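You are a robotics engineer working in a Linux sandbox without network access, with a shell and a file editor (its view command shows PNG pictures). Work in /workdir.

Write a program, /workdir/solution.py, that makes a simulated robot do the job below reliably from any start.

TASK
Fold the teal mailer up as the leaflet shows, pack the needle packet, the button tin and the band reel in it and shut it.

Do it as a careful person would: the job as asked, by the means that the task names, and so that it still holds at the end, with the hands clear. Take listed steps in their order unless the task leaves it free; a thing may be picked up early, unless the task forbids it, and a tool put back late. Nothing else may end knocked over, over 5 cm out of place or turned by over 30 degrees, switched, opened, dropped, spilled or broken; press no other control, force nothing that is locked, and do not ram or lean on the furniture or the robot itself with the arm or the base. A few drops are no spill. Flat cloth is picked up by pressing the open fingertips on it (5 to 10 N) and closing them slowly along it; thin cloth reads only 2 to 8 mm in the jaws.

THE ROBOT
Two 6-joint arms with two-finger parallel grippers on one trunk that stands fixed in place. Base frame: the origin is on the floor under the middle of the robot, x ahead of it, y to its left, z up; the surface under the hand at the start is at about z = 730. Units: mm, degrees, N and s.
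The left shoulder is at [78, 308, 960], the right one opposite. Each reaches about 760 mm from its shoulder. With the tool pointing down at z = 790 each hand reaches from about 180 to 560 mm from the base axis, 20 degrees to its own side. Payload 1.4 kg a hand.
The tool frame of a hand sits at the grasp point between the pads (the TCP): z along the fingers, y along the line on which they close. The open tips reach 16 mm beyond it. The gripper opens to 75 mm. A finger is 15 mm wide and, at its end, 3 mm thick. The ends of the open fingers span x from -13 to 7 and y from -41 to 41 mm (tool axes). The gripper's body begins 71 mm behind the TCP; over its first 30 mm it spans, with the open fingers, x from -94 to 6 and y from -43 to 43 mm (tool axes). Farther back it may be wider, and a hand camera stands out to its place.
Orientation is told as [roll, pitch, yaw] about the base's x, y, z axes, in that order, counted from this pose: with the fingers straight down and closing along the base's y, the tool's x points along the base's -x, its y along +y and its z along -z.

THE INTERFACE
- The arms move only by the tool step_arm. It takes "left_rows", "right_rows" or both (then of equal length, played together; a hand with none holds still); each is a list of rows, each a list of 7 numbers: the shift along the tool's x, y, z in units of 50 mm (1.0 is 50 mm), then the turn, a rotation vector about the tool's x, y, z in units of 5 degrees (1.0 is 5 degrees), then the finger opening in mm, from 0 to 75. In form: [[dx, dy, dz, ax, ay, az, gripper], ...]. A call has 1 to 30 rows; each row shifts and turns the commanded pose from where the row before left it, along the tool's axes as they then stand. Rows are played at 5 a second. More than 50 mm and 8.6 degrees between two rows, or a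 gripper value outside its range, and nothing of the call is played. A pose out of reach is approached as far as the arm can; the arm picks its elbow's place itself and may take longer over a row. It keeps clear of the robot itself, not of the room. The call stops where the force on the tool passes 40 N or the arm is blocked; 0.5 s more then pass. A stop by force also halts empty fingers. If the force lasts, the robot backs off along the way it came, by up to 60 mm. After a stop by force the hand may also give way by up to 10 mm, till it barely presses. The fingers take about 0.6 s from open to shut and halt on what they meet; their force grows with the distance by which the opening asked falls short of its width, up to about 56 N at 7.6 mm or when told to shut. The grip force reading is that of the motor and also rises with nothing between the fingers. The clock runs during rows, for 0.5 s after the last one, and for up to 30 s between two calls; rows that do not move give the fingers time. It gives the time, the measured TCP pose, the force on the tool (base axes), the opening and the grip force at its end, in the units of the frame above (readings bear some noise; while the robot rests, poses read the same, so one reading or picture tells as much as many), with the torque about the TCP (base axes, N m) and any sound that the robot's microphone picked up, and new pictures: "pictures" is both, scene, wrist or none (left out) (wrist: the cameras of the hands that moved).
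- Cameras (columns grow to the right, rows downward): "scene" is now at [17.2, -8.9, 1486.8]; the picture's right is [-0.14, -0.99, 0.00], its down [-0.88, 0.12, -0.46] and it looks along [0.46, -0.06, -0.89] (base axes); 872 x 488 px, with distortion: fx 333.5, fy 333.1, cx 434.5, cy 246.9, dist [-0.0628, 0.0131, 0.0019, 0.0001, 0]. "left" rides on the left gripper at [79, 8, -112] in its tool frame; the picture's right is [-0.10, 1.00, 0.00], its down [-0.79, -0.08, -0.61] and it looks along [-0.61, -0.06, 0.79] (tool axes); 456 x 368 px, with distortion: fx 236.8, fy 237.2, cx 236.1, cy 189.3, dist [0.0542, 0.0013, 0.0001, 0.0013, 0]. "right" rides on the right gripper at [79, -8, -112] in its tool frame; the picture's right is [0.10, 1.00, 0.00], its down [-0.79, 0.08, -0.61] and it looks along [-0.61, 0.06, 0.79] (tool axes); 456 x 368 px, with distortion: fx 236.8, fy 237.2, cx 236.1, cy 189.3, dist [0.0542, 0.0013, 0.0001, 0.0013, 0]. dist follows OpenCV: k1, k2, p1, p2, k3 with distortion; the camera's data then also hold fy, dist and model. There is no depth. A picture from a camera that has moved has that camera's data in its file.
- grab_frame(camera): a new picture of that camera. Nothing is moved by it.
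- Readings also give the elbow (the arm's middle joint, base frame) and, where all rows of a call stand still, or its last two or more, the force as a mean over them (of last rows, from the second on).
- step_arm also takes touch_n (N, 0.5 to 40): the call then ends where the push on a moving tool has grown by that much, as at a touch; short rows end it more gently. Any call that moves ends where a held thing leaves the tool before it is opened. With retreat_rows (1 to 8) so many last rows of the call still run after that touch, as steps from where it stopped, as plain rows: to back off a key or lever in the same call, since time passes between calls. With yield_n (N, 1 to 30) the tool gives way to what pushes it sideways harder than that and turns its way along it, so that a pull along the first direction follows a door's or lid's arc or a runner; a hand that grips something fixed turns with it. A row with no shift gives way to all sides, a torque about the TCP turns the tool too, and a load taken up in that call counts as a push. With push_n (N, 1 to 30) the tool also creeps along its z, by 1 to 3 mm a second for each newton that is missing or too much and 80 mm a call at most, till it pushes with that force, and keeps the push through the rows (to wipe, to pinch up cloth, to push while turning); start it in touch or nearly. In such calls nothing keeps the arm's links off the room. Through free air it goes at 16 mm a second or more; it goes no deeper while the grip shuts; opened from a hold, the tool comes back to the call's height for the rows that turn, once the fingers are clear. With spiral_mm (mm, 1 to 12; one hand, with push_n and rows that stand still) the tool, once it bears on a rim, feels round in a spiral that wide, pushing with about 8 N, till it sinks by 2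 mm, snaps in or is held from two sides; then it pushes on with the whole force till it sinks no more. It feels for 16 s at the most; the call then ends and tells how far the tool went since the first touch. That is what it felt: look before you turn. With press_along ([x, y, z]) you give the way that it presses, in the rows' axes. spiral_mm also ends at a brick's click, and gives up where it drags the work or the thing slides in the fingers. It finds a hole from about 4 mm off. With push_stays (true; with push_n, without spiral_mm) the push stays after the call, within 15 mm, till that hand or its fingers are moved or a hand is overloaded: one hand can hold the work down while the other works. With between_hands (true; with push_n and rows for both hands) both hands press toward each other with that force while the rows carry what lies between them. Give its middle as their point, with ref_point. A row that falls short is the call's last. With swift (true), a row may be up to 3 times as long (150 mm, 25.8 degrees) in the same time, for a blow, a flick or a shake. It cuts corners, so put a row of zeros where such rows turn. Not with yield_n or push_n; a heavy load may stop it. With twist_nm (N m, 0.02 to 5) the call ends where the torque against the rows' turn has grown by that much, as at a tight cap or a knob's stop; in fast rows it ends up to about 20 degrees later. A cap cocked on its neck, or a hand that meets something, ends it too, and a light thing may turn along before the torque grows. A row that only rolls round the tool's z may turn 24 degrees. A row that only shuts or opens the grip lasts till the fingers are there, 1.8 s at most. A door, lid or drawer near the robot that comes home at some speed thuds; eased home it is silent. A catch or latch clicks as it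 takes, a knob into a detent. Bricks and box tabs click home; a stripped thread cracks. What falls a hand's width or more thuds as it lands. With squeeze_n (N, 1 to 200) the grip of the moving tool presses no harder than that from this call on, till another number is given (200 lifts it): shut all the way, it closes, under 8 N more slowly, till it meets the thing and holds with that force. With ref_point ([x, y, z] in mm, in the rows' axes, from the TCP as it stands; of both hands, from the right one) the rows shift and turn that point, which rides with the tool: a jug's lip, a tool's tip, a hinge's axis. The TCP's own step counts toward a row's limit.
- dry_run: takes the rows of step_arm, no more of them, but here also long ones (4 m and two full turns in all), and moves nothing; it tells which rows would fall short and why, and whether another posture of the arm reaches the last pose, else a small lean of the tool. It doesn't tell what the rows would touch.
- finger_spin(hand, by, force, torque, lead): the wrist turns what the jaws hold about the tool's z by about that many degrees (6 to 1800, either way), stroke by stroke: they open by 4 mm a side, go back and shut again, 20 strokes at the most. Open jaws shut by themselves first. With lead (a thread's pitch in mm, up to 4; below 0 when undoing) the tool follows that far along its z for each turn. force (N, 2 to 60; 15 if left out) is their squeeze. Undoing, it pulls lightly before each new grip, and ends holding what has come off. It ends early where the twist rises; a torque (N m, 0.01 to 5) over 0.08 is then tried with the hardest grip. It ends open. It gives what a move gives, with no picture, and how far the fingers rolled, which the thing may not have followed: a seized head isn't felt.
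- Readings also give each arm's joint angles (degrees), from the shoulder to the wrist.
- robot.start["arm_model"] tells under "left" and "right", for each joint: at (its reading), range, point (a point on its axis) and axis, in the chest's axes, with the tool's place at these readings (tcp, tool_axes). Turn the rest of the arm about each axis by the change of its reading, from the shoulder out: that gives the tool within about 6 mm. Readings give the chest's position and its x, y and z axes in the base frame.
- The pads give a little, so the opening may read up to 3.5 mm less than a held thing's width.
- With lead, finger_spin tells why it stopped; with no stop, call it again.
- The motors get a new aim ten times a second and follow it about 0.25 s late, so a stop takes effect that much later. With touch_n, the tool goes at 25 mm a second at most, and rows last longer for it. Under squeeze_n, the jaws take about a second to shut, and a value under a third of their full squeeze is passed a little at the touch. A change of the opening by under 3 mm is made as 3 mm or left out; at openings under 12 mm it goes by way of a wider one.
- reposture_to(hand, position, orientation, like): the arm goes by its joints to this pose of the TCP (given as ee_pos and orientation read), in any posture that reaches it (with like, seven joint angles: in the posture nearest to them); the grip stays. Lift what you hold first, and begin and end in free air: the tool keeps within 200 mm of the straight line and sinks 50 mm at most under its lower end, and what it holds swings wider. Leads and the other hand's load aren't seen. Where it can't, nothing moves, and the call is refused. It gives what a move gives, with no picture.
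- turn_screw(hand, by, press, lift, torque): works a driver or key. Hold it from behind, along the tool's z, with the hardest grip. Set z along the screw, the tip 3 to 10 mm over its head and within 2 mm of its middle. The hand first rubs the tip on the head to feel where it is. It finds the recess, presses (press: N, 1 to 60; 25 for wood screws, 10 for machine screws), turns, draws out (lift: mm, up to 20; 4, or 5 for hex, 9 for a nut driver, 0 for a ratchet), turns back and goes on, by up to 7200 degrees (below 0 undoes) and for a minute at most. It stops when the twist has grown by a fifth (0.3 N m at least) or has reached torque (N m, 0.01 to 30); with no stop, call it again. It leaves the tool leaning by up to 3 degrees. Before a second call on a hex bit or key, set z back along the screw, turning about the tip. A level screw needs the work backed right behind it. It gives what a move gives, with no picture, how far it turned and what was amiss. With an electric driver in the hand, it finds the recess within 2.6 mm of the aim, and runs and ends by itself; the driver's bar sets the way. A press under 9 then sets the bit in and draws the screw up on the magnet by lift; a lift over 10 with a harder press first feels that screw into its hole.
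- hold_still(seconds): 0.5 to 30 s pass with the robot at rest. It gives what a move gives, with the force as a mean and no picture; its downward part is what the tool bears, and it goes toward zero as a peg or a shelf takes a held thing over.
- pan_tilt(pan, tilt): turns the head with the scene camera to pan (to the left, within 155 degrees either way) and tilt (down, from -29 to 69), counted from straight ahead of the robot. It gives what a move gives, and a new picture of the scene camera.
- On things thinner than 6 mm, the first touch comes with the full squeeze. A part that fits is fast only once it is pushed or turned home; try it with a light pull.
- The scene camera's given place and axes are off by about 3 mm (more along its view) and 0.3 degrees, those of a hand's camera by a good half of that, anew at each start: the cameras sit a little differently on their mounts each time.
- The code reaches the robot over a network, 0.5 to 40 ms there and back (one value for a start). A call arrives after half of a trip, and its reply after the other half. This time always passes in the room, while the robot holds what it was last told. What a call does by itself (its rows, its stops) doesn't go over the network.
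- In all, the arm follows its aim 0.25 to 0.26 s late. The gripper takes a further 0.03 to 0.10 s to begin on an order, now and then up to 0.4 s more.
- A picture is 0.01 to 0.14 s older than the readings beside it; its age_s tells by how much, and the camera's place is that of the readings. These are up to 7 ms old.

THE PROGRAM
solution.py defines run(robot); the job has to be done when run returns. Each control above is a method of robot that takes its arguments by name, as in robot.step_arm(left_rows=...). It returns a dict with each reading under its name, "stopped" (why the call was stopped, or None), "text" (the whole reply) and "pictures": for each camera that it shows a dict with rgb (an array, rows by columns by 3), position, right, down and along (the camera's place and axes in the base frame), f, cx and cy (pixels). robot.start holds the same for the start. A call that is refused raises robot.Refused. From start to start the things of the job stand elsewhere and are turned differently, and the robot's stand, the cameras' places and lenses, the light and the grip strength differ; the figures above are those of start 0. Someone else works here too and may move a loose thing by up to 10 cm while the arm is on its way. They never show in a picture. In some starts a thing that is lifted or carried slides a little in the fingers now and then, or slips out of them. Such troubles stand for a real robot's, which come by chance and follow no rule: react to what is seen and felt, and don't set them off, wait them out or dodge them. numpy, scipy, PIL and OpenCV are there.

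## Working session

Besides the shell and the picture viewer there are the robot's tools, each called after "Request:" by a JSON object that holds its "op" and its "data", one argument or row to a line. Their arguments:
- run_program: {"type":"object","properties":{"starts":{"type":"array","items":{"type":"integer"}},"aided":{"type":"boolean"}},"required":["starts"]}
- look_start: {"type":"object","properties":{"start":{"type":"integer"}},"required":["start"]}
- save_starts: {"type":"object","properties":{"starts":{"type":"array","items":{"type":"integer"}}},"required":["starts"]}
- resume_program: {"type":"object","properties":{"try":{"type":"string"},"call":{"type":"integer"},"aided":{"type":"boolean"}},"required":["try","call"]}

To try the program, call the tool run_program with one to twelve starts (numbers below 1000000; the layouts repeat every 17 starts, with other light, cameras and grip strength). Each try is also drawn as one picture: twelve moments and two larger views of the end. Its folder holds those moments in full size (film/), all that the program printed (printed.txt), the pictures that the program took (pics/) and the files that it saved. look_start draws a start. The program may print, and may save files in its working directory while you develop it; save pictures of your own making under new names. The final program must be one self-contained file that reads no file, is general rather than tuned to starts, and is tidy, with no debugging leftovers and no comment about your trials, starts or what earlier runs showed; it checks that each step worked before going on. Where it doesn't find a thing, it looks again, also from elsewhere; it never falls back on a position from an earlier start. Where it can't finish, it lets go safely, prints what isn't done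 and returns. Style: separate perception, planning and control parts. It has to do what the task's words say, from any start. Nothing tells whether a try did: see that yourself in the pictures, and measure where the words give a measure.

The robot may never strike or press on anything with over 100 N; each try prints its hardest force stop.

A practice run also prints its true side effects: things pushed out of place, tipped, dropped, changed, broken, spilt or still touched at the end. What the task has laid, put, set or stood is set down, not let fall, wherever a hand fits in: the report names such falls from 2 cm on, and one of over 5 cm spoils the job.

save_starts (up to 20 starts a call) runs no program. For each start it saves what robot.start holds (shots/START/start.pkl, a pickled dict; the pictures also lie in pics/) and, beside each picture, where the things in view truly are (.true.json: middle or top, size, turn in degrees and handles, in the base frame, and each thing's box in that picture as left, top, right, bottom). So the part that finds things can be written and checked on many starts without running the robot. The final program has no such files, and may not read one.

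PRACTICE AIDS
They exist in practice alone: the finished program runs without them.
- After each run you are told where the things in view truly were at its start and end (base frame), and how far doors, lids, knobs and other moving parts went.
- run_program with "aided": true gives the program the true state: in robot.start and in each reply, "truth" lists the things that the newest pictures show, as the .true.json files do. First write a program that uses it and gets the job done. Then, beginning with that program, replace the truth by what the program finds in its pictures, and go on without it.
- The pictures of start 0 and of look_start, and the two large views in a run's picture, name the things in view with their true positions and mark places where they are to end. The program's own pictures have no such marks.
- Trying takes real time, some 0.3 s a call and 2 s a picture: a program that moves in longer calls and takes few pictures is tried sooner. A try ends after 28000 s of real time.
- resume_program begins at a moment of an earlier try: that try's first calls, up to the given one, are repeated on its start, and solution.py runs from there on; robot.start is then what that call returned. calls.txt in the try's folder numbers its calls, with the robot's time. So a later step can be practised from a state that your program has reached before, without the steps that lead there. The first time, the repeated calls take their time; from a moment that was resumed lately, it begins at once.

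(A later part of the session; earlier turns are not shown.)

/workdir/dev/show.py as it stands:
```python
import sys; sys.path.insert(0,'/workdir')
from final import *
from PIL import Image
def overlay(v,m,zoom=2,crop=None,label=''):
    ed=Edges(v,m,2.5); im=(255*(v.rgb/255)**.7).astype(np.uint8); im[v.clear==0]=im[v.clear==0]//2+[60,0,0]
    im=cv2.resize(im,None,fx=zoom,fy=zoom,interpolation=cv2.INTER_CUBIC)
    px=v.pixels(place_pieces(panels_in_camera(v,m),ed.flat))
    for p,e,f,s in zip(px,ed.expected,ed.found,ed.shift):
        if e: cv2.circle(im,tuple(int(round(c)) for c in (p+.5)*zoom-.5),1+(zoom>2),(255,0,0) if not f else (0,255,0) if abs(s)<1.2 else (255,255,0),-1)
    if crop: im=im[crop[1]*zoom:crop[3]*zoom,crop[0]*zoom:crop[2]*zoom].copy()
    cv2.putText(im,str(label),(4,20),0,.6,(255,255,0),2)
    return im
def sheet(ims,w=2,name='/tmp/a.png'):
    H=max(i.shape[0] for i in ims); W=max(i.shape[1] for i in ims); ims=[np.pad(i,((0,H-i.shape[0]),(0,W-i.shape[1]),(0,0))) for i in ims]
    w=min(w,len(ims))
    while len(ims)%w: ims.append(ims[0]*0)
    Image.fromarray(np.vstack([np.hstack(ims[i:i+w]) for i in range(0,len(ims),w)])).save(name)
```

```bash
cd /workdir && sed -n 1,300p src/e_skills.py
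```

```text
# ------------------------------------------------------------------------------- skills

def look(rig, *creases, cameras=(HEAD,)):
    """Find the mailer anew; gives how far it lay from where it was believed.

    The creases that are given by name are fitted too, and those given by a scan are sought through it.
    """
    views = [rig.view(camera) for camera in cameras]
    before = rig.mailer
    seen = locate_mailer(views, before, [crease for crease in creases if isinstance(crease, str)],
                         [crease for crease in creases if not isinstance(crease, str)])
    count, share = agreement(views, seen)
    if count < 25 or share < 0.35:
        raise Failed("the mailer is not seen well enough")
    rig.mailer = seen
    return apart(before, seen)


def expect(rig, changes):
    rig.mailer = rig.mailer.but(changes)


def require(condition, trouble):
    if not condition:
        raise Failed(trouble)


def lower_finger(axes):
    return -int(np.sign(axes[2, 1]))


def go_home(rig, *sides):
    rig.move({side: [home(side)] for side in sides or SIDES}, frame=ROOM, step=35.0, by_joints=True)
    rig.anchor(*sides or SIDES)


def approach(rig, side, way, *creases, finger=0):
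    """Fly to a waypoint by the mailer (`way` gives it), and follow if the mailer has been moved meanwhile."""
    for _ in range(3):
        rig.fly(side, way(), finger=finger)
        moved = look(rig, *creases)
        require(moved < 45, "the mailer has been moved")
        if moved < 8:
            return


def press_down(rig, side, spot, axes, opening, force):
    """Hold the flat card down with the fingertips."""
    approach(rig, side, lambda: To(spot + Z * 50, axes, opening, NO_FORCE), "back")
    rig.go(side, To(spot + Z * 10, axes), To(spot + Z * 2), To(force=-Z * force), step=12.0)


def lift_off(rig, side, height=50):
    rig.go(side, To(force=NO_FORCE), To(rig.tip(side, goal=True)[0] + Z * height))


def shut_on_card(rig, side):
    rig.go(side, To(opening=0))
    require(EMPTY_GAP < rig.arms[side].gap < 7, f"the {NAME[side]} hand did not get hold of the card")
    rig.arms[side].pinching = True


def let_go_of_card(rig, side, opening, way_out):
    """Ease the push, open, and back off by `way_out`."""
    tip, _ = rig.tip(side, goal=True)
    rig.go(side, To(force=NO_FORCE))
    rig.go(side, To(opening=opening), PAUSE, PAUSE, To(tip + way_out))


def drag(rig, goal, plan):
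    """Slide the flat blank over the table under one fingertip of each hand."""
    start, press = rig.mailer, 6.0
    poses = [between(start, goal, 1.04 * share) for share in np.linspace(0, 1, 2 + int(apart(start, goal) / 12))]
    tracks = {side: [ROOM.local(pose.world(point)) for pose in poses] for side, (point, _) in plan.items()}
    rig.move({side: [To(tracks[side][0] + Z * 50, plan[side][1], 0)] for side in plan},
             frame=ROOM, step=35.0, by_joints=True)
    if look(rig) > 15:
        return
    rig.move({side: [To(track[0] + Z * 8), To(track[0] + Z), To(force=-Z * press)] for side, track in tracks.items()},
             frame=ROOM, step=12.0)
    pulls = {side: (track[-1] - track[0]) / max(10.0, norm(track[-1] - track[0])) * 0.45 * (press + 2)
             for side, track in tracks.items()}
    rig.move({side: [To(force=pulls[side] - Z * press), *[To(spot + Z) for spot in track[1:]], To(force=-Z * press)]
              for side, track in tracks.items()}, frame=ROOM, step=30.0)
    rig.move({side: [To(force=NO_FORCE), To(track[-1] + Z * 50)] for side, track in tracks.items()}, frame=ROOM)
    rig.mailer = goal


def lid_track(side, angle):
    """The lower finger under the side edge of the lid, with the back wall at this angle."""
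    tip = on({"back": angle}, "back", side * np.interp(angle, [0, 16, 60], [66, 60, 55]),
             np.interp(angle, [90, 140], [230, 224]), np.interp(angle, [0, 16, 60, 90], [3, 6, 5, 2]))
    axes = aim(side, np.interp(angle, [45, 90], [90, 120]), np.interp(angle, [0, 15, 45, 100, 143], [45, 55, 58, 55, 40]),
               np.interp(angle, [0, 45, 100, 143], [90, 55, 40, 55]))
    return To(tip, axes, np.interp(angle, [0, 45, 90], [75, 65, 60]), NO_FORCE)


def swing_lid(rig, side, *stations):
    rig.go(side, *[lid_track(side, angle) for angle in stations], finger=lower_finger(lid_track(side, 0).axes), step=25.0)


def work_under_edge(rig, side, edge):
    """Press a fingertip against the card's cut edge, raise it by friction and rock the tip in under it."""
    inward = at(side, -1, 0, 0)

    def axes(tilt, pitch, yaw):
        R = aim(side, 90, tilt, 90)
        return rot(np.cross(R[:, 0], inward) * yaw) @ rot(np.cross(R[:, 0], -Z) * pitch) @ R

    finger = lower_finger(axes(12, 0, 0))
    rig.fly(side, To(edge - inward * 12 + Z * 40, axes(12, 0, -8), 75), finger=finger)
    look(rig, cameras=(HEAD, side))
    for step, *path in (
            (8, To(edge - inward * 10 + Z * 8), To(edge - inward * 10, force=-Z)),
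            (4, To(edge - inward, force=inward - Z), To(force=3.5 * inward - Z)),
            (2, To(force=3.5 * inward), To(edge - inward + Z * 7)),
            (20, To(axes=axes(12, 22, -8)), To(axes=axes(12, 22, 12)), To(axes=axes(35, 22, 12))),
            (4, To(edge + inward * 8 + Z * 7, axes(45, 10, 5), force=2 * inward))):
        rig.go(side, *path, finger=finger, step=step)


def start_back_wall(rig, side):
    """Get under the flat lid and bend the back crease a little; the finger stays under the lid."""
    rig.fly(side, To(at(side, 110, 230, 100), aim(side, 70, 15, 70), 75))
    press_down(rig, -side, at(-side, 10, 5, 3), aim(-side, 80, 35), 70, 20)
    work_under_edge(rig, side, at(side, 76.5, 234, 0))
    swing_lid(rig, side, 4, 8, 12, 16)
    look(rig, angles("back", 0, 25))
    require(rig.mailer["back"] > 6, "the finger did not get under the lid")
    swing_lid(rig, side, 25, 35, 45, 55, 55, 45, 35, 25, 14)
    lift_off(rig, -side, 30)
    rig.go(-side, To(at(-side, 172, 0, 50), aim(-side, 70, 38)))
    expect(rig, {"back": 16})


def press_wall_over(rig, side, wall, x, finger, until):
    """Press a wall that leans far inward down by force till it is at this angle, and give its crease time."""
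    outward = 1 if wall == "back" else -1
    push = unit([0, -0.35 * outward, -1])

    def way(angle, force):
        return To(on({wall: angle}, wall, x, outward * 104, 3), force=push * force)

    rig.go(side, way(141, 5), finger=finger, trim=0)
    for force in (10, 13, 16, 19, 22, 25, 26):
        rig.go(side, way(until + 0.5, force), finger=finger, trim=0)
        _, y, z = rig.tip(side, finger)[0]
        if np.degrees(np.arctan2(z - HALF_CARD, outward * y - 54)) > until:
            break
    rig.go(side, way(until - 1.5, 5), finger=finger, trim=0)
    rig.wait(8)


def finish_back_wall(rig, side, until):
    """Swing the lid over the base, then press the back wall itself so far that it springs back to upright."""
    finger = lower_finger(lid_track(side, 0).axes)
    press_down(rig, -side, at(-side, 178, 0, 3), aim(-side, 80, 45), 72, 20)
    if rig.mailer["back"] < 70:
        start = max(12, rig.mailer["back"] - 13)
        entry = lid_track(side, start)
        if norm(rig.tip(side, finger)[0] - entry.tip) > 25:
            rig.fly(side, entry._replace(tip=entry.tip + at(side, 60, 0, 0)), finger=finger)
        swing_lid(rig, side, *np.arange(start, 131, 10), 140)
        rig.wait(5)
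        swing_lid(rig, side, 130, 120, 110, 100, 90, 76)
        rig.go(side, To(lid_track(side, 76).tip + at(side, 100, 0, 0)), finger=finger)
        look(rig, angles("back", 0, 100))
        require(rig.mailer["back"] > 66, "the back wall did not come up")

    def behind(angle, out=4, x=-20):
        return on({"back": angle}, "back", side * x, 106, out)

    def sweep(force, *stations, **options):
        rig.go(side, *[To(behind(a), force=(behind(a, 0) - behind(a, 1)) * force) for a in stations], step=25.0, **options)

    rig.fly(side, To(behind(70, 25, 160) + Z * 50, aim(side, 135, 67, 70), 0))
    rig.go(side, To(behind(70, 25, 100)), To(behind(70, 15)), step=25.0)
    sweep(1.5, 75, 85, 95)
    sweep(2.5, 105, 115, trim=0.6)
    sweep(3, 125, 135, trim=0.6)
    press_wall_over(rig, side, "back", side * -20, 0, until)
    sweep(0, 135, 120, 105, 90, 75)
    rig.go(side, To(behind(70, 25, 100)), To(behind(70, 25, 160) + Z * 50), step=25.0)
    lift_off(rig, -side)
    look(rig, wall_angles("back"))


def take_by_tuck(rig, side):
    """Pinch the side edge of the upright tuck flap; gives the waypoint of that hold."""
    def hold(back):
        return To(on({"back": back}, "back", side * 56, 238), rot(X * (back - 90)) @ aim(side, 90, 75))

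    def before():
        tip, axes = hold(rig.mailer["back"])[:2]
        return To(tip + at(side, 70, 0, 20), axes, 70, NO_FORCE)

    approach(rig, side, before, "back")
    rig.go(side, hold(rig.mailer["back"]), step=25.0)
    shut_on_card(rig, side)
    rig.go(side, hold(79))
    expect(rig, {"back": 79})
    return hold(79)


def slide_held(rig, side, goal, lift):
    """Slide the mailer, which this hand holds, to the goal."""
    start, (tip, axes) = rig.mailer, rig.tip(side, goal=True)
    poses = [between(start, goal, share) for share in np.linspace(0, 1, 2 + int(apart(start, goal) / 14))]
    rig.go(side, *[To(start.local(pose.world(tip)) + Z * lift, start.axes.T @ pose.axes @ axes) for pose in poses], step=25.0)
    rig.mailer = poses[-1]


def front_axes(side, tilt):
    return aim(side, 0, tilt, -90) @ rot(Y * -20)


def raise_front_wall(rig, side, goal, until):
    """This hand puts the mailer in place and holds it; the other gets under the front wall and folds it over."""
    folder, finger = -side, lower_finger(front_axes(-side, 45))

    def sweep(x, force, *stations, **options):
        rig.go(folder, *[To(on({"front": a}, "front", folder * x, -np.interp(a, [20, 50], [99, 104]),
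                               np.interp(a, [0, 20, 60], [3, 8, 3])),
                            front_axes(folder, np.interp(a, [0, 20, 90, 140], [45, 46, 45, 35])),
                            np.interp(a, [0, 60, 140], [75, 70, 40]), rot(X * -a) @ Z * force) for a in stations],
               finger=finger, step=25.0, **options)

    rig.fly(folder, To(at(folder, 190, -40, 110), aim(folder, 60, 30), 75))
    flat, back = rig.mailer["front"] < 25, rig.mailer["back"]
    if flat or apart(rig.mailer, goal) > 25:
        take_by_tuck(rig, side)
        slide_held(rig, side, goal, 1)
        look(rig, "back")
        tip, axes = rig.tip(side, goal=True)
        if flat:
            rig.fly(folder, To(at(folder, 120, -120, 90), aim(folder, 30, 25, -40)),
                    To(at(folder, 52, -140, 40), front_axes(folder, 45)), finger=finger)
            rig.go(side, To(tip + Z * 50, rot(X * -7) @ axes))
            rig.go(folder, To(at(folder, 52, -138, 10)), To(at(folder, 50, -104, 10)), finger=finger, step=10.0)
            rig.move({side: [To(tip + Z * 25), To(tip, axes)],
                      folder: [To(at(folder, 50, -100, 9)), To(at(folder, 50, -98, 8))]}, {folder: finger}, step=10.0)
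        rig.go(side, To(opening=70), PAUSE, To(tip + at(side, 40, 0, 0), rot(X * -3) @ aim(side, 90, 66)))
        expect(rig, {"back": back})
    rig.go(side, To(at(side, 150, 35, 170), aim(side, 85, 55)), To(at(side, 150, 0, 120), aim(side, 85, 48), 54))
    if flat:
        rig.go(side, To(at(side, 35, 0, 53), aim(side, 84, 45)), step=35.0)
        rig.go(side, To(at(side, 35, 0, 13)), To(at(side, 35, 0, 5)), To(force=-Z * 22), step=12.0)
        look(rig, "back", angles("front", 0, 20))
        sweep(50, 4, 20)
        for angle in (35, 50, 65, 80, 92):
            sweep(50, 4, angle - 7, angle, trim=0.6)
        sweep(50, 1, 80, 65, 50)
        sweep(50, 0, 35)
        lift_off(rig, side, 30)
        look(rig, "back", angles("front", 0, 70))
        require(rig.mailer["front"] > 20, "the finger did not get under the front wall")
    else:
        rig.fly(folder, To(at(folder, 120, -120, 90), aim(folder, 30, 25, -40)),
                To(at(folder, 52, -150, 50), front_axes(folder, 45)), finger=finger)
    rig.go(side, To(at(side, 175, 0, 53), aim(side, 72, 37), 72), step=35.0)
    press_down(rig, side, at(side, 175, 0, 3), aim(side, 72, 37), 72, 22)
    sweep(-35, 0, rig.mailer["front"] - 14)
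    sweep(-35, 1.5, *[a for a in (35, 50, 65, 80) if a > rig.mailer["front"]], 86)
    for angle in (92, 107, 122, 137):
        sweep(-35, 3.5, angle - 6, angle, trim=0.6)
    press_wall_over(rig, folder, "front", folder * -30, finger, until)
    sweep(-35, 1, 130, 110, 90)
    sweep(-35, 0, 70)
    rig.go(folder, To(at(folder, -20, -110, 90)), To(at(folder, 120, -100, 120), aim(folder, 45, 30, 30)),
           To(at(folder, 200, -60, 130)), step=30.0)
    lift_off(rig, side, 70)
    look(rig, "back", wall_angles("front"))


def stand_by(rig, *sides):
    """Hands beside the mailer, out of the head camera's way and with their own cameras on it."""
    rig.move({side: [To(at(side, 250, -25, 135), aim(side, 75, 42), 75, NO_FORCE)] for side in sides or SIDES},
             step=35.0, by_joints=True)
    rig.anchor(*sides or SIDES)


def inspect(rig, *creases):
    stand_by(rig)
    look(rig, *creases, cameras=(HEAD, LEFT, RIGHT))


def hold_front_wall(rig, side, work):
    """Pinch the front wall, slide the mailer to its place for this work and press it down there."""
    spot, axes = at(side, 35, -55, 26), aim(side, 90, 32)
    lean = -Y * 40 * np.cos(np.radians(rig.mailer["front"]))
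    approach(rig, side, lambda: To(spot + lean + at(side, 35, -1, 70), axes, 40))
    rig.go(side, To(spot + lean), step=15.0)
    shut_on_card(rig, side)
    if apart(rig.mailer, work_pose(work)) > 5:
        slide_held(rig, side, work_pose(work), 2)
    rig.go(side, To(spot, axes, force=-Z * 8))
    expect(rig, {"front": 90})
    look(rig, "back")
```

```bash
cd /workdir && python3 dev/rp.py 085_start226 239 278 | cut -c1-230
```

```text
239 look:1305  scene
240 stand_by:1574 l [-250.   -25.   134.6] e[ 0.   0.  -0.4] F[-0.6 -0.8  2. ] o75 | r [252.1 -25.8 133.4] e[ 2.1 -0.8 -1.6] F[-0.3 -0.1  0.4] o75
241 look:1305  scene
242 look:1305  left
243 look:1305  right
244 approach:1337 r [ 71.6 -56.6  95.8] e[ 1.6  0.7 -0.2] F[-0.4  0.1 -0.7] o40
245 look:1305  scene
246 hold_front_wall:1589 r [ 37.6 -55.7  24.8] e[ 2.5  0.6 -1.1] F[-0.5  0.  -0.6] o40
247 shut_on_card:1355 r [ 36.6 -54.8  24.8] e[ 1.5  1.7 -1.1] F[-0.1 -0.2 -0.1] o2
250 slide_held:1506 
251 withdraw:2261 l [-250.7  -22.8  135.4] e[-0.6  0.9  0.5] F[-0.2 -0.6  1.3] o75 | r [ 72.5 -93.3  81.4] e[37.9 -8.7 53.6] F[-24.3  12.7 -44.4] o0
252 withdraw:2266 l [-250.7  -22.7  135.4] e[-0.6  1.   0.5] F[-0.2 -0.6  1.3] o75 | r [ 72.6 -93.9  80.9] e[38.  -9.2 53.1] F[-23.8  12.5 -43.2] o25
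253 withdraw:2272 l [-294.4  -36.6  206.2] e[ 0.9 -0.8 -0.8] F[-0.6 -0.6  1.5] o75
254 withdraw:2272 r [107.6 -92.5 160.9] e[35.9 -7.1 53.7] F[-23.2  14.2 -43.6] o25
255 go_home:1330 l [-399.2  -91.6  231.3] e[ 1.5 -0.8  1.3] F[-0.1  0.1 -0.3] o75 | r [ 434.8 -108.2  283.2] e[35.7 -4.  53.2] F[  5.7  11.5 -46.9] o75
256 stand_by:1574 l [-250.2  -25.8  132.6] e[-0.2 -0.7 -2.4] F[-0.4 -0.3  1. ] o75 | r [285.8 -33.3 188.9] e[35.8 -8.3 53.9] F[-22.9  23.7 -51.3] o75
257 look:1305  scene
258 look:1305  left
259 look:1305  right
260 approach:1337 r [105.6 -64.3 149.5] e[35.5 -6.9 53.5] F[-20.3  12.7 -38.6] o40
261 look:1305  scene
262 hold_front_wall:1589 r [ 72.4 -64.9  79.4] e[37.4 -8.4 53.4] F[-20.4  11.2 -37.7] o40
263 shut_on_card:1355 r [ 72.3 -64.6  79.3] e[37.2 -8.1 53.4] F[-20.5  11.2 -37.8] o0
264 withdraw:2261 l [-249.5  -27.3  132.3] e[ 0.3 -1.2 -2.7] F[-0.5 -0.4  1.2] o75 | r [ 72.3 -64.6  79.4] e[37.2 -8.1 53.5] F[-20.5  11.2 -37.8] o0
265 withdraw:2266 l [-249.5  -27.3  132.3] e[ 0.3 -1.2 -2.7] F[-0.5 -0.4  1.2] o75 | r [ 71.4 -63.8  79.5] e[36.3 -7.1 53.6] F[-20.3  11.1 -37.5] o25
266 withdraw:2272 l [-293.5  -39.3  206.4] e[ 1.5 -0.9 -0.5] F[-0.8 -0.6  1.6] o75
267 withdraw:2272 r [108.1 -64.8 159.2] e[35.8 -8.1 54. ] F[-20.1  12.7 -38.4] o25
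268 go_home:1330 l [-399.2  -93.1  229.7] e[ 1.2 -0.9 -0.3] F[-0.  -0.1  0.8] o75 | r [ 434.6 -106.8  283.8] e[35.  -3.2 53.8] F[  5.8  11.7 -47.8] o75
269 stand_by:1574 l [-249.8  -25.3  133. ] e[ 0.2 -0.3 -2. ] F[-0.4 -0.4  1.1] o75 | r [284.3 -33.8 188.7] e[34.3 -8.7 53.8] F[-22.7  23.5 -50.6] o75
270 look:1305  scene
271 look:1305  left
272 look:1305  right
273 approach:1337 r [105.  -63.4 151.8] e[34.9 -6.1 55.8] F[-20.9  13.1 -39.7] o40
274 look:1305  scene
275 hold_front_wall:1589 r [ 71.2 -62.9  80.9] e[36.2 -6.5 54.9] F[-20.6  11.3 -37.8] o40
276 shut_on_card:1355 r [ 70.4 -61.8  81.1] e[35.3 -5.4 55.2] F[-20.5  11.3 -37.5] o0
277 withdraw:2261 l [-249.7  -25.7  132.5] e[ 0.4 -0.7 -2.4] F[-0.6 -0.5  1.5] o75 | r [ 70.2 -62.   81. ] e[35.  -5.5 55.1] F[-20.4  11.2 -37.2] o0
278 withdraw:2266 l [-249.6  -25.8  132.4] e[ 0.5 -0.7 -2.5] F[-0.7 -0.6  1.6] o75 | r [ 70.4 -61.9  80.9] e[35.2 -5.3 55.1] F[-20.4  11.3 -37.3] o25
```

```bash
cd /workdir && sed -n 300,600p src/e_skills.py
```

```text
    look(rig, "back")
    return at(side, 35, -3, 70)


def hold_lid(rig, side, back, x=48, y=192, tilt=60):
    """Pinch the upright lid through its wing, set the back wall to this angle and press the mailer down."""
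    def way(angle):
        return To(on({"back": angle}, "back", side * x, y), rot(X * (angle - 90)) @ aim(side, 90, tilt))

    def before():
        tip, axes = way(rig.mailer["back"] + 0.5 * rig.mailer["lid"])[:2]
        return To(tip - axes[:, 2] * (163 - x), axes, 75)

    approach(rig, side, before, "back")
    rig.go(side, way(rig.mailer["back"] + 0.5 * rig.mailer["lid"]))
    shut_on_card(rig, side)
    rig.go(side, way(back), To(force=-Z * 8), step=10.0)
    expect(rig, {"back": back + 1, "lid": 0})
    look(rig, "back")
    return -way(back).axes[:, 2] * (163 - x)


EAR_AIMS = {"front": [(45, 45, 120), (45, 40, 120), (75, 30, 150), (105, 35, 180)],
            "back": [(105, 45, 120), (85, 45, 120), (75, 48, 120), (72, 52, 120)]}


def fold_ear(rig, side, wall, until):
    """Push an ear so far into the box that it springs back to stand along the side."""
    name, end = part(side, wall + " ear"), 1 if wall == "back" else -1

    def way(angle, force=0.0):
        folds = {**rig.mailer.folds, name: angle}
        tip, inside = (on(folds, name, side * 127, end * np.interp(angle, [60, 143], [86, 77]), out) for out in (5, 4))
        axes = aim(side, *[np.interp(angle, [-10, 45, 90, 143], column) for column in zip(*EAR_AIMS[wall])])
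        return To(tip, axes, 0, (inside - tip) * force)

    start = rig.mailer[name] - 15
    entry = way(start)
    rig.fly(side, To(at(side, 190, entry.tip[1], 80), way(45).axes, 0))
    rig.go(side, To(entry.tip + at(side, 35, 0, 0)), entry)
    for index, angle in enumerate(np.linspace(start, until, 1 + int((until - start) / 21))[1:]):
        rig.go(side, way(angle - 10, 1.5), way(angle, 1.5), trim=0.6 if index else None)
    rig.wait(8)
    level = way(until).tip[2]
    rig.go(side, *[way(angle)._replace(tip=np.r_[way(angle).tip[:2], level]) for angle in (125, 105, 85, 70)],
           To(way(70).tip + at(side, 40, 0, 0)), To(way(70).tip + at(side, 80, -10, 35)))
    expect(rig, {name: 85})


def flap_axes(side, roll):
    return aim(side, 0, np.interp(roll, [0, 30, 90, 150], [10, 12, 28, 35]), 0,
               np.interp(roll, [0, 45, 90, 130, 180, 210], [50, 52, 42, 25, 8, 0]))


def flap_way(side, roll):
    """The inner finger on a side flap that is rolled up this far; the other finger stays outside the wall."""
    folds = flap_folds(side, *np.clip(roll - np.array([0, 90, 180]), 0, 90))
    x, out = np.interp(roll, [35, 83, 190, 240], [205, 178, 178, 200]), np.interp(roll, [20, 60, 90], [10, 4, 3])
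    tip, inside = (on(folds, part(side, "inner"), side * x, -5, out - deeper) for deeper in (0, 1))
    return To(tip, flap_axes(side, roll), np.clip(100 - side * tip[0], 0, 75) * (roll > 100),
              (inside - tip) * np.interp(roll, [30, 85, 110, 180, 190, 240], [0.5, 1.5, 5, 6, 7, 3]))


def get_under_flap(rig, side):
    """The holding hand tips the mailer so that this hand can go under the flat side flap; tells whether it has."""
    tip, axes = rig.tip(-side, goal=True)
    pivot = at(-side, 93, 0, 0)

    def tipped(share):
        turn = rot(Y * -side * 12 * share)
        return To(pivot + turn @ (tip - pivot) + Z * 12 * share, turn @ axes, force=NO_FORCE)

    rig.fly(side, To(at(side, 235, -5, 80), flap_axes(side, 0), 0))
    rig.go(side, To(at(side, 255, -5, 45)))
    rig.go(-side, *map(tipped, (0, 0.25, 0.5, 0.75, 1)))
    rig.go(side, To(at(side, 245, -5, 20)), To(at(side, 203, -5, 16)))
    rig.move({-side: [tipped(0.66), tipped(0.33), tipped(0), To(force=-Z * 10)],
              side: [To(at(side, 202, -5, 26)), To(at(side, 200, -5, 36)), To(flap_way(side, 25).tip)]})
    look(rig, "back", angles(part(side, "outer"), 0, 42))
    return rig.mailer[part(side, "outer")] > 8


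def catch_flap(rig, side):
    """Straddle a side flap that was rolled and has sprung back, and stand its outer wall up."""
    name = part(side, "outer")

    def way(angle, force):
        tip, inside = (on({name: angle}, name, side * 133, -5, out) for out in (3, 2))
        return To(tip, aim(side, 0, np.interp(angle, [45, 90], [12, 28]), 0, np.interp(angle, [45, 90], [55, 35])),
                  75, (inside - tip) * force)

    entry = way(max(25, rig.mailer[name] - 15), 0)
    rig.fly(side, entry._replace(tip=entry.tip + at(side, 60, 0, 20)), finger=-side)
    rig.go(side, To(entry.tip + at(side, 30, 0, 0)), entry, way(60, 2), way(75, 3), way(90, 4),
           To(axes=flap_axes(side, 230), opening=50), finger=-side)


def roll_flap(rig, side):
    """Raise a side flap, roll it over the ears and latch it."""
    outer, top = rig.mailer[part(side, "outer")], rig.mailer[part(side, "top")]
    stretches = [(83, 90), (105, 120, 135), (150, 165, 180), (190, 200), (210, 220), (230, 240)]
    if outer > 80:
        rig.fly(side, To(at(side, 110, -45, 110), flap_axes(side, 270), 36))
        rig.go(side, To(at(side, 89.5, -35, 95)), To(at(side, 89.5, -12, 40)))
        stretches = []
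    elif top > 30:
        catch_flap(rig, side)
        stretches = stretches[-1:]
    else:
        if outer > 25:
            entry = flap_way(side, outer - 12)
            rig.fly(side, To(entry.tip + at(side, 70, 0, 0), entry.axes, 0))
            rig.go(side, entry)
        elif not get_under_flap(rig, side):
            return rig.go(side, To(at(side, 255, -5, 60)))
        rig.go(side, *[flap_way(side, roll) for roll in (45, 55, 65, 75)], finger=side)
    for stretch in stretches:
        rig.go(side, *[flap_way(side, roll) for roll in stretch], finger=side, trim=0.5)
    latch_flap(rig, side)


def latch_flap(rig, side):
    """Squeeze the double wall and push it down till both its tabs click into the base."""
    def way(opening, height, force=0):
        return To(at(side, 94.5 - opening / 2, -5, height), flap_axes(side, 270), opening, -Z * force)

    clicks = rig.clicks
    rig.go(side, way(36, 16, 3), way(36, 15), step=8.0)
    closing = [way(opening, 15 + 0.8 * (36 - opening)) for opening in range(33, 11, -3)]
    for _ in range(4):
        rig.go(side, *closing, way(9, 38), PAUSE, PAUSE, PAUSE)
        rig.go(side, way(9, 22, 8), PAUSE, step=4.0)
        rig.go(side, way(9, rig.tip(side)[0][2]))
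        if rig.clicks >= clicks + 2:
            expect(rig, flap_folds(side, *LATCHED))
            break
        closing = [way(15, 20), way(15, 30)]
    rig.go(side, To(opening=36), PAUSE, To(at(side, 89.5, -35, 95)))


def tuck_grip(rig, side, angle):
    folds = {**rig.mailer.folds, "tuck": angle}
    return To(on(folds, "tuck", side * 50, 248), rot(X * (angle + rig.mailer["lid"])) @ aim(side, 90, 68))


def hold_tuck(rig, side, force):
    """Pinch the side edge of the tuck flap and press down."""
    def before():
        tip, axes = tuck_grip(rig, side, rig.mailer["tuck"])[:2]
        return To(tip - axes[:, 2] * 70, axes, 50)

    approach(rig, side, before, "lid", "tuck")
    rig.go(side, tuck_grip(rig, side, rig.mailer["tuck"]))
    shut_on_card(rig, side)
    rig.go(side, To(force=-Z * force))
    return -rig.tip(side, goal=True)[1][:, 2] * 75


def fold_tuck(rig, side, until):
    """Turn the tuck flap over in a pinch as far as the wrist goes, then press it on with the upper finger."""
    def way(angle, force):
        tip, inside = (on({**rig.mailer.folds, "tuck": angle}, "tuck", side * 52, 262, out) for out in (3, 2))
        return To(tip, opening=40, force=(inside - tip) * force)

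    hold_tuck(rig, side, 0)
    rig.go(side, *[tuck_grip(rig, side, angle) for angle in np.linspace(rig.mailer["tuck"], 66, 5)[1:]])
    upper = -lower_finger(tuck_grip(rig, side, 66).axes)
    rig.go(side, way(68, 3), PAUSE, PAUSE, finger=upper)
    for angle in (82, 96, until):
        rig.go(side, way(angle - 7, 4), way(angle, 4), finger=upper, trim=0.6)
    rig.wait(8)
    tip, axes = way(45, 0).tip, rig.tip(side, goal=True)[1]
    rig.go(side, way(85, 0), way(65, 0), way(45, 0), To(tip - axes[:, 2] * 80), finger=upper)
    expect(rig, {"tuck": 62})


WING_AIMS = [(95, 57, 120), (78, 57, 120), (62, 58, 120), (60, 60, 120), (60, 63, 120)]


def fold_wing(rig, side, until):
    """Push a wing of the lid so far in that it springs back to square, with the force that it proves to take."""
    name = part(side, "wing")

    def way(angle, force=0.0):
        tip, inside = (on({**rig.mailer.folds, name: angle}, name, side * 121, 166, out) for out in (5, 4))
        axes = aim(side, *[np.interp(angle, [-10, 45, 90, 125, 155], column) for column in zip(*WING_AIMS)])
        return To(tip, rot(X * rig.mailer["lid"]) @ axes, 0, (inside - tip) * force)

    angle, force = rig.mailer[name] - 5, 2.0
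    entry = way(angle - 15)
    rig.fly(side, entry._replace(tip=entry.tip + at(side, 55, 0, 10)))
    rig.go(side, entry)
    arc = {a: way(a).tip for a in np.arange(-40, 180, 0.5)}
    for _ in range(16):
        ahead = min(angle + 22, until)
        rig.go(side, way((angle + ahead) / 2, force), way(ahead, force))
        tip = rig.tip(side)[0]
        angle = min(arc, key=lambda a: norm(arc[a] - tip))
        force = np.clip(rig.push(side) @ way(angle, 1).force, 0, 8)
        if angle > until - 2:
            break
    rig.wait(8)
    rig.go(side, *map(way, (130, 110, 90, 70)), To(way(70).tip + at(side, 60, 0, 10)))
    expect(rig, {name: 90})


def astride(rig, side, lid, tuck, reaches, tilt, lift=0.0):
    """The fingers astride the lid's front corner, their ends this far along the tuck flap and along the lid."""
    folds = {**rig.mailer.folds, "lid": lid, "tuck": tuck}
    near, far = on(folds, "tuck", 0, TUCK_CREASE + reaches[0], 1.5), on(folds, "lid", 0, TUCK_CREASE - reaches[1], 1.5)
    _, y, z = far - near
    turn = rot(X * np.degrees(np.arctan2(z, y)))
    tip = (near + far) / 2 + turn @ Z * (7 * np.sin(np.radians(tilt)) + lift)
    return To(tip, turn @ aim(side, 90, tilt), norm(far - near), NO_FORCE)


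def crease_lid(rig, side, until):
    """Press the lid down by its corner, with the tuck flap outside, till its crease gives."""
    def way(lid, lift=0.0):
        push = [0, -np.interp(lid, [0, 25, 80], [0.5, 1.4, 2]), -np.interp(lid, [0, 30, 50, 80], [5, 3.5, 1.5, 0.3])]
        return astride(rig, side, lid, rig.mailer["tuck"], (18, 12), np.interp(lid, [0, 40], [72, 55]), lift)._replace(
            force=rot(X * lid) @ push * (not lift))

    start = rig.mailer["lid"]
    approach(rig, side, lambda: way(start, 36))
    rig.go(side, way(start, 10), way(start, 1), way(start), step=15.0)
    for lid in np.linspace(start, until, 2 + int((until - start) / 18))[1:]:
        rig.go(side, way(lid - 6), way(lid), trim=0.4)
    rig.wait(8)
    rig.go(side, way(until - 15, 1), way(until - 30, 5), way(until - 35, 45))
    expect(rig, {"lid": 0.6 * until})


def rear_finger(side):
    return int(np.sign(aim(side, 90, 30)[1, 1]))


def on_lid(rig, side, lid, turn, opening, force):
    """The rear finger on the lid."""
    return To(on({**rig.mailer.folds, "lid": lid}, "lid", 0, TUCK_CREASE - 34, 5), rot(X * turn) @ aim(side, 90, 30),
              opening, -Z * force)


def tuck_in(rig, side):
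    """Push the tuck flap in with one finger and lead the lid down with the other, which then stays on it.

    The other hand backs the box meanwhile.
    """
    rear, lid, tuck = rear_finger(side), rig.mailer["lid"], rig.mailer["tuck"]

    def way(lid, fold, slack, lift=0.0):
        reach = np.interp(lid, [54, 67], [41, 36])
        tip, axes, opening, _ = astride(rig, side, lid, fold, (reach, 34), 30, lift)
        push = (rot(X * (lid + fold)) @ -Y * np.interp(fold, [tuck, 118], [0, 145 / reach])
                + rot(X * lid) @ -Y * np.interp(lid, [45, 67], [0.8, 2]) * (slack < 1))
        return To(tip - axes[:, 1] * rear * (opening / 2 + 1), axes, min(75, opening + slack), push)

    rig.fly(-side, To(at(-side, 150, 30, 90), aim(-side, 90, 50, 70), 0), To(at(-side, 125, 72, 55), aim(-side, 101, 48, 100)))
    approach(rig, side, lambda: way(lid, tuck, 10, 60), finger=-rear)
    rig.move({side: [way(lid, tuck, 10, 10)], -side: [To(at(-side, 5, 72, 48)), To(at(-side, 5, 61, 52))]}, {side: -rear})
    low = max(lid, 45)
    for station in ((lid, tuck, 10), (low + 1, 85, 8), (low + 2, 103, 4), (max(low, 48), 120, 1), (53, 122, 0), (61, 120, 0),
                    (67, 114, 0)):
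        rig.move({side: [way(*station), PAUSE], -side: [To(force=-Y * way(*station).force[1])]}, {side: -rear}, trim=0.6)
    rig.move({side: [on_lid(rig, side, 69, 12, rig.arms[side].opening, 2.5), on_lid(rig, side, 72, 0, 55, 3)],
              -side: [To(force=NO_FORCE)]}, {side: rear})
    rig.go(-side, To(at(-side, 5, 75, 50)), To(at(-side, 135, 80, 55)))
    rig.fly(-side, To(at(-side, 180, 40, 100), aim(-side, 90, 50, 70)))
    stand_by(rig, -side)
    expect(rig, {"lid": 72, "tuck": 90})
    look(rig, lid_angles(58, 80), cameras=(HEAD, -side))


def shut_lid(rig, side):
    """Lead the tuck flap in behind the front wall, and if it is seen there, press the lid home."""
    rear = rear_finger(side)
    if rig.mailer["tuck"] < 84:
        tuck_in(rig, side)
    else:
        above = on_lid(rig, side, rig.mailer["lid"], -8, 60, 0)
        approach(rig, side, lambda: above._replace(tip=above.tip + Z * 70), finger=rear)
    if rig.mailer["tuck"] >= 84:
        rig.go(side, on_lid(rig, side, 81, -8, 60, 4), on_lid(rig, side, 90, -12, 60, 10), PAUSE, finger=rear)
        rig.wait(8)
        expect(rig, {"lid": 90, "tuck": 90})
    lift_off(rig, side, 110)
```

```bash
cd /workdir && cat src/f_things.py src/g_job.py
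```

```text
def seek(rig, kind, near, reach, cameras):
    """The thing of this kind that lies nearest to a place, within reach of it, or None."""
    for camera in cameras:
        view, grid = rig.view(camera), grid_around(near, reach + 60, 2.0 if camera == HEAD else 1.25)
        found = find_discs(view, grid) if kind == "disc" else [find_packet(view, grid)]
        found = [thing for thing in found if thing and norm(thing.place[:2] - near[:2]) < reach]
        if found:
            return min(found, key=lambda thing: norm(thing.place - near))
    return None


def pick_up(rig, thing, side, heading, tilt):
    """Take a thing off the table and lift it a little; gives the thing as it lay."""
    spot, axes = ROOM.local(thing.place), aim(side, heading, tilt)
    rig.fly(side, To(spot + Z * HOVER, axes, 75), frame=ROOM)
    rig.go(side, To(spot + Z * 55), PAUSE, frame=ROOM)
    seen = seek(rig, thing.kind, thing.place, 25, (side, HEAD))
    require(seen, f"the {thing.kind} is no longer where it was")
    if thing.kind == "packet":
        turn = wrap(seen.yaw - thing.yaw, 180)
        require(abs(turn) < 15, "the packet has been turned")
        axes = rot(Z * turn) @ axes
    spot = ROOM.local(seen.place)
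    rig.go(side, To(spot + Z * 30, axes), To(spot + Z * grip_height(axes)), PAUSE, frame=ROOM, step=12.0)
    rig.arms[side].loaded = True
    rig.go(side, To(opening=0), frame=ROOM, squeeze_n=25)
    rig.go(side, To(spot + Z * 22), frame=ROOM, step=10.0)
    check_grip(rig, side, thing)
    return seen


def check_grip(rig, side, thing):
    require(abs(rig.arms[side].gap - thing.width + 1.5) < 5.5, f"the {thing.kind} is not in the hand")


def carry(rig, side, thing, place, headings, tilt, others):
    """Carry the thing, upright and low over the table, to a place; the hand turns between two headings."""
    start, spot = ROOM.local(thing.place), ROOM.local(place)
    height = 36 if any(distance_to_way(other.place, thing.place, place) < 110 for other in others) else 22
    rig.go(side, To(start + Z * height), frame=ROOM)
    rig.fly(side, *[To(start + (spot - start) * u + Z * height, aim(side, np.interp(u, [0, 1], headings), tilt))
                    for u in np.linspace(0, 1, 7)[1:]], frame=ROOM)
    check_grip(rig, side, thing)


def set_down(rig, side):
    """Lower what the hand holds onto the table under it, and let go."""
    tip, axes = rig.tip(side, goal=True, frame=ROOM)
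    spot = tip * [1, 1, 0]
    rig.go(side, To(spot + Z * 20), To(spot + Z * 12), To(spot + Z * (grip_height(axes) - 1)), PAUSE, frame=ROOM, step=12.0)
    rig.arms[side].loaded = False
    rig.go(side, To(opening=75), PAUSE, PAUSE, To(spot + Z * 40), To(spot + Z * HOVER), frame=ROOM, squeeze_n=200)


def gate(side):
    """The place beside the box from which a hand goes in over the side wall."""
    return at(side, 190, -25, 0)


def put_back(rig, side):
    """Set what the hand holds down on the table, beside the box if it is over that."""
    tip, _ = rig.tip(side, goal=True)
    if rig.mailer["front"] > 45 and abs(tip[0]) < 170 and abs(tip[1]) < 110:
        rig.go(side, To(np.r_[tip[:2], 90]), To(gate(side) + Z * 90))
    set_down(rig, side)


def park(rig, thing, others, floor):
    """Take a thing to a place out of the way; gives it as it lies then, or None."""
    grasp = plan_grasp(rig, thing, others)
    parking = grasp and plan_parking(rig, grasp[0], thing, grasp[2], others, floor)
    if not parking:
        return None
    (side, heading, tilt), (place, new_heading) = grasp, parking
    carry(rig, side, pick_up(rig, thing, side, heading, tilt), place, (heading, new_heading), tilt, others)
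    set_down(rig, side)
    return Thing(thing.kind, place, side * new_heading)


FLOOR = 2 * HALF_CARD


def on_floor(axes, lean, x, y):
    """Where the fingers end when a thing held with these axes, leant forward, meets the box's floor."""
    return np.array([x, y, FLOOR + grip_height(axes) + DISC_RADIUS * np.sin(np.radians(lean)) - 1])


def pack(rig, thing, others, plan):
    """Set a thing into its place in the row on the box's floor.

    With a disc the hand leans forward, away from the upright lid, and sets its front edge down first.
    """
    side, heading, tilt, slot = plan
    final, lean, y = (0, 0, 2) if thing.kind == "packet" else (90, 14, 13)
    axes = aim(side, final, tilt)
    seen = pick_up(rig, thing, side, heading, tilt)
    carry(rig, side, seen, rig.mailer.world(gate(side)), (heading, final + side * wrap(rig.mailer.yaw + 90)), tilt, others)
    require(look(rig) < 45, "the mailer has been moved")
    entry, end = (on_floor(axes, lean, slot * x, y) for x in (SLOT_PITCH + 6, SLOT_PITCH))
    above = entry + Z * 78 - Y * 12
    rig.go(side, To(gate(side) + Z * above[2], rot(X * lean) @ axes), To(above), PAUSE)
    check_grip(rig, side, thing)
    rig.go(side, To(above + (entry - above) * 0.4), PAUSE, trim=0.8)
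    check_grip(rig, side, thing)
    rig.go(side, To(entry + Z * 4), To(end + Z * 3), PAUSE, step=10.0, trim=0)
    rig.go(side, To(end), PAUSE, step=4.0)
    check_grip(rig, side, thing)
    rig.arms[side].loaded = False
    rig.go(side, To(opening=thing.width + 7), PAUSE, PAUSE, To(end + Z * 18), To(above), To(gate(side) + Z * 125),
           squeeze_n=200, step=15.0)


def take_out(rig, thing):
    """Lift a thing, which is given in the mailer's frame, out of the box and set it down beside it."""
    x, y, _ = thing.place
    side = RIGHT if x > 0 or thing.kind == "packet" else LEFT
    heading, lean = (wrap(thing.yaw - 90, 180), 0) if thing.kind == "packet" else (90, 10)
    axes = aim(side, heading, PACKING_TILT[thing.kind])
    start, rise = on_floor(axes, lean, x, y), rot(X * lean) @ Z * 80
    rig.fly(side, To(gate(side) + Z * 110, rot(X * lean) @ axes, thing.width + 9))
    rig.go(side, To(start + rise), To(start + rise * 0.6), PAUSE)
    rig.go(side, To(start - Z), PAUSE, step=10.0, trim=0.8)
    rig.arms[side].loaded = True
    rig.go(side, To(opening=0), squeeze_n=25, trim=0)
    rig.go(side, To(start * [0.9, 0.5, 1] + Y * 4 + rise), step=10.0)
    check_grip(rig, side, thing)
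    put_back(rig, side)


# ------------------------------------------------------------------------------ the job

class Job:
    """The stages of the job.  Each one looks at what is there and may be begun again after a failure."""

    def __init__(self, rig):
        self.rig = rig
        self.sightings, self.blanks = [], []
        self.things, self.packed, self.taken_out = [], [], 0
        self.foot, self.lead = 900.0, RIGHT

    def stages(self):
        return [("find the mailer and calibrate the arms", self.survey),
                ("put the blank in place", self.place_blank),
                ("fold the back wall up", self.back_wall),
                ("fold the front wall up", self.front_wall),
                *[(f"fold the {NAME[side]} {wall} ear in", functools.partial(self.ear, side, wall))
                  for wall in ("front", "back") for side in SIDES],
                *[(f"roll the {NAME[side]} side wall over", functools.partial(self.side_wall, side)) for side in SIDES],
                ("pack the needle packet, the button tin and the band reel", self.pack),
                ("fold the tuck flap", self.tuck),
                *[(f"fold the {NAME[side]} wing", functools.partial(self.wing, side)) for side in SIDES],
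                ("shut the lid", self.shut)]

    def find_blank(self):
        for pan in (0, 25, -25):
            self.rig.turn_head(pan)
            view = self.rig.view()
            blank = search_mailer(view, Mailer(x=400.0), range(-180, 180, 6), 300)
            blank = fit_mailer([view], blank, {"x": 20, "y": 20, "yaw": 10})[0]
            if agreement([view], fit_mailer([view], blank, {"x": 8, "y": 8, "z": 15, "yaw": 2})[0])[1] > 0.55:
                self.rig.turn_head(0)
                self.rig.mailer, self.foot = blank, leaflet_foot(view, blank)
                return
        raise Failed("the flat mailer is nowhere to be seen")

    def survey(self):
        go_home(self.rig)
        self.find_blank()
        self.calibrate(8)

    def calibrate(self, count):
        """Show the flat blank to all three cameras and work out how the arms and cameras truly stand."""
        rig, number = self.rig, len(self.blanks)
        views = [rig.view()]
        for side in SIDES:
            for flight in survey_poses(rig, side, self.foot, count, number):
                rig.fly(side, *flight, PAUSE, frame=ROOM)
                views.append(rig.view(side))
            go_home(rig, side)
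        views.append(rig.view())
        sightings = [(number, view, *seen) for view in views for seen in [sight_blank(view, rig.mailer)] if seen]
        cameras = collections.Counter(view.shot.camera for _, view, *_ in sightings)
        require(cameras[HEAD] == 2 and min(cameras[LEFT], cameras[RIGHT]) >= count / 2, "too few pictures show the blank well")
        require(apart(sightings[0][2], sightings[-1][2]) < 6, "the mailer was moved while the arms were calibrated")
        self.sightings += sightings
        calibration, self.blanks = rig.calibration.refined(self.sightings, self.blanks + [rig.mailer])
        rig.calibrate(calibration)
        rig.mailer = self.blanks[-1]

    def find_things(self):
        """Look for the things that are not packed yet; where one is missing, look from elsewhere."""
        rig, found = self.rig, []
        wanted = collections.Counter(disc=2, packet=1) - collections.Counter(thing.kind for thing in self.packed)
        grid = np.meshgrid(np.arange(150.0, 760, 2), np.arange(-620.0, 520, 2), indexing="ij")

        def note(view):
            for thing in filter(None, [*find_discs(view, grid), find_packet(view, grid)]):
                known = [other.place for other in found] + [rig.mailer.world(other.place) for other in self.packed]
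                if (all(norm(thing.place - place) > 30 for place in known)
                        and sum(other.kind == thing.kind for other in found) < wanted[thing.kind]):
                    found.append(thing)
            return len(found) == sum(wanted.values())

        complete = note(rig.view())
        for side, way in search_poses(rig.mailer):
            if not complete:
                rig.fly(side, way, PAUSE, frame=ROOM)
                complete = note(rig.view(side)) or note(rig.view())
                go_home(rig, side)
        require(complete, "not all of the things are to be seen")
        self.things = found

    def clear_floor(self, polygons):
        """Park the things that lie on this part of the table."""
        floor = Floor(polygons)
        go_home(self.rig)
        self.find_things()
        for index, thing in enumerate(self.things):
            if floor.room(thing.place) < thing.radius + 3:
                self.things[index] = park(self.rig, thing, self.things[:index] + self.things[index + 1:], floor) or thing
                go_home(self.rig)

    def place_blank(self):
        """Clear the table and slide the blank to where one hand can get under its lid."""
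        rig = self.rig
        go_home(rig)
        look(rig)
        self.lead = RIGHT if wrap(rig.mailer.yaw + 90) < 0 else LEFT
        goal = self.first_place()
        self.clear_floor(swept(rig.mailer, goal) + WORK_ZONE)
        for _ in range(8):
            look(rig)
            if apart(rig.mailer, goal) < 14:
                break
            steps = (between(rig.mailer, goal, min(1, most / apart(rig.mailer, goal))) for most in (150, 90, 50))
            step, plan = next(((step, plan) for step in steps for plan in [plan_drag(rig, step, self.foot)] if plan),
                              (None, None))
            require(plan, "the hands cannot reach the blank to slide it")
            drag(rig, step, plan)
        require(apart(rig.mailer, goal) < 25, "the blank does not follow the fingers")
        self.clear_floor(WORK_ZONE)
        if len(self.blanks) < 2:
            look(rig)
            self.calibrate(6)

    def first_place(self):
        return Mailer(x=float(np.clip(self.foot - 285, 312, 338)), y=-5.0 * self.lead, yaw=-90.0 - 30 * self.lead)

    def back_wall(self):
        rig, side = self.rig, self.lead
        look(rig, wall_angles("back"))
        if rig.mailer["back"] < 13:
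            if apart(rig.mailer, self.first_place()) > 25:
                self.place_blank()
            start_back_wall(rig, side)
        for until in (148, 151):
            if rig.mailer["back"] < 83:
                finish_back_wall(rig, side, until)
        require(rig.mailer["back"] > 81, "the back wall does not stay upright")

    def front_wall(self):
        rig = self.rig
        look(rig, angles("back", 55, 100), wall_angles("front"))
        for until in (146, 149, 152):
            if rig.mailer["front"] < 84:
                raise_front_wall(rig, self.lead, work_pose("front wall"), until)
        require(rig.mailer["front"] > 83, "the front wall does not stay upright")

    def put_box_in_place(self, work):
        """Slide the box back if it has strayed, and set its front wall upright if that leans out."""
        rig, leaning = self.rig, self.rig.mailer["front"] < 83
        if leaning or not well_placed(rig.mailer, work):
            side = RIGHT if rig.mailer["y"] < 0 else LEFT
            way_out = hold_front_wall(rig, side, work)
            if leaning:
                rig.wait(20)
            let_go_of_card(rig, side, 36, way_out)
            stand_by(rig)

    def fold_till(self, done, creases, hold, fold, strengths, work):
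        """While one hand holds the mailer, fold with the other, more strongly each time; tells whether it is seen done."""
        rig, (side, grip) = self.rig, hold
        inspect(rig, *creases)
        for strength in strengths:
            if done():
                break
            if work:
                self.put_box_in_place(work)
            way_out = grip(rig, side)
            fold(rig, -side, strength)
            let_go_of_card(rig, side, 42, way_out)
            inspect(rig, *creases)
        return done()

    def ear(self, side, wall):
        name = part(side, wall + " ear")
        grip, work = {"front": (functools.partial(hold_front_wall, work="front ears"), None),
                      "back": (functools.partial(hold_lid, back=86), "sides")}[wall]
        require(self.fold_till(lambda: self.rig.mailer[name] > 79, ("back", "front", angles(name, -45, 110)), (-side, grip),
                               lambda rig, side, until: fold_ear(rig, side, wall, until), (143, 149, 155), work),
                f"the {name} does not stay in")

    def side_wall(self, side):
        """A side wall that is latched stays upright, and its two tabs have clicked."""
        rig, name, clicks = self.rig, part(side, "outer"), self.rig.clicks
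        self.fold_till(lambda: rig.mailer[name] > 80 and rig.clicks >= clicks + 2,
                       ("back", angles("front", 62, 94), flap_angles(side)),
                       (-side, functools.partial(hold_lid, back=90)), lambda rig, side, _: roll_flap(rig, side), range(3), "sides")
        require(rig.mailer[name] > 80, f"the {NAME[side]} side wall does not latch")
        expect(rig, flap_folds(side, *LATCHED))

    def take_stock(self):
        """Find the things that were not known to be packed, and note those of them that lie in the box.

        One that lies in the way there is taken out to be packed anew.
        """
        rig = self.rig
        go_home(rig)
        look(rig)
        self.find_things()
        inside = [(np.abs(rig.mailer.local(thing.place)[:2]) < [85, 53]).all() for thing in self.things]
        arrived = [Thing(thing.kind, rig.mailer.local(thing.place), thing.yaw - rig.mailer.yaw)
                   for thing in itertools.compress(self.things, inside)]
        self.things = [thing for thing, packed in zip(self.things, inside) if not packed]
        for thing in arrived:
            if in_the_way(thing) and fingers_fit(thing) and self.taken_out < 3:
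                self.taken_out += 1
                take_out(rig, thing)
                return self.take_stock()
            self.packed.append(thing)

    def pack(self):
        """Pack the packet, then the discs."""
        rig = self.rig
        for _ in range(8):
            self.take_stock()
            if not self.things:
                return
            self.put_box_in_place("sides")
            thing, *others = sorted(self.things, key=lambda thing: (thing.kind != "packet", -thing.place[1]))
            taken = [np.sign(other.place[0]) for other in self.packed if other.kind == "disc"]
            plan = plan_packing(rig, thing, others, [side for side in SIDES if side not in taken])
            if plan:
                pack(rig, thing, others, plan)
            else:
                require(park(rig, thing, others, Floor(BOX_ZONE)), f"the {thing.kind} is out of reach")
        raise Failed("not all of the things are in the box")

    def tuck(self):
        require(self.fold_till(lambda: self.rig.mailer["tuck"] > 48, ("lid", angles("tuck", -10, 100)),
                               (LEFT, functools.partial(hold_lid, back=90, x=69, y=165, tilt=70)), fold_tuck, (108, 116), "tuck"),
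                "the tuck flap does not stay folded")

    def wing(self, side):
        name = part(side, "wing")
        require(self.fold_till(lambda: self.rig.mailer[name] > 89, ("lid", "tuck", angles(name, -15, 110)),
                               (-side, functools.partial(hold_tuck, force=5)), fold_wing, (155, 161, 166), "lid"),
                f"the {name} does not stay square")

    def shut(self):
        """Crease the lid, lead its tuck flap into the box and press it home."""
        rig = self.rig
        for _ in range(7):
            inspect(rig, "back", lid_angles(-7, 91))
            if rig.mailer["lid"] > 87:
                return go_home(rig)
            if rig.mailer["lid"] > 30:
                shut_lid(rig, LEFT)
            else:
                self.put_box_in_place("lid")
                crease_lid(rig, LEFT, 68)
        raise Failed("the lid does not stay shut")


def withdraw(rig):
    """Let go, and take both hands away from the work."""
    for arm in rig.arms.values():
        arm.pinching = False
    rig.move({side: [To(force=NO_FORCE), *[PAUSE] * 5] for side in SIDES})
    for side, arm in rig.arms.items():
        arm.loaded = arm.loaded and arm.gap > 8
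        if arm.loaded:
            put_back(rig, side)
    rig.move({side: [To(opening=min(75, arm.gap + 25) if arm.opening < arm.gap + 1 else arm.opening), PAUSE, PAUSE]
              for side, arm in rig.arms.items()}, squeeze_n=200)
    for side in SIDES:
        tip, axes = rig.tip(side, goal=True, frame=ROOM)
        for way_out in (-axes[:, 2] * 70 + Z * 20, -axes[:, 2] * 40 + Z * 20, Z * 60):
            try:
                rig.go(side, To(tip + way_out * (tip[2] < 215)), frame=ROOM)
                break
            except Failed:
                continue
    go_home(rig)


def attempt(rig, stage, tries=6):
    """Run a stage; after a failure take the hands away and begin it again."""
    for left in reversed(range(tries)):
        try:
            return stage()
        except (Failed, rig.robot.Refused) as trouble:
            print(f"{trouble}; {'trying again' if left else 'giving up'}")
            withdraw(rig)
    raise Failed("no try is left")


def run(robot):
    job = Job(Rig(robot))
    stages = job.stages()
    for number, (_, stage) in enumerate(stages):
        try:
            attempt(job.rig, stage)
        except (Failed, robot.Refused) as trouble:
            print(f"Stopped: {trouble}. Not done: " + "; ".join(name for name, _ in stages[number:]))
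            return
    print("The mailer is folded, packed and shut.")
```

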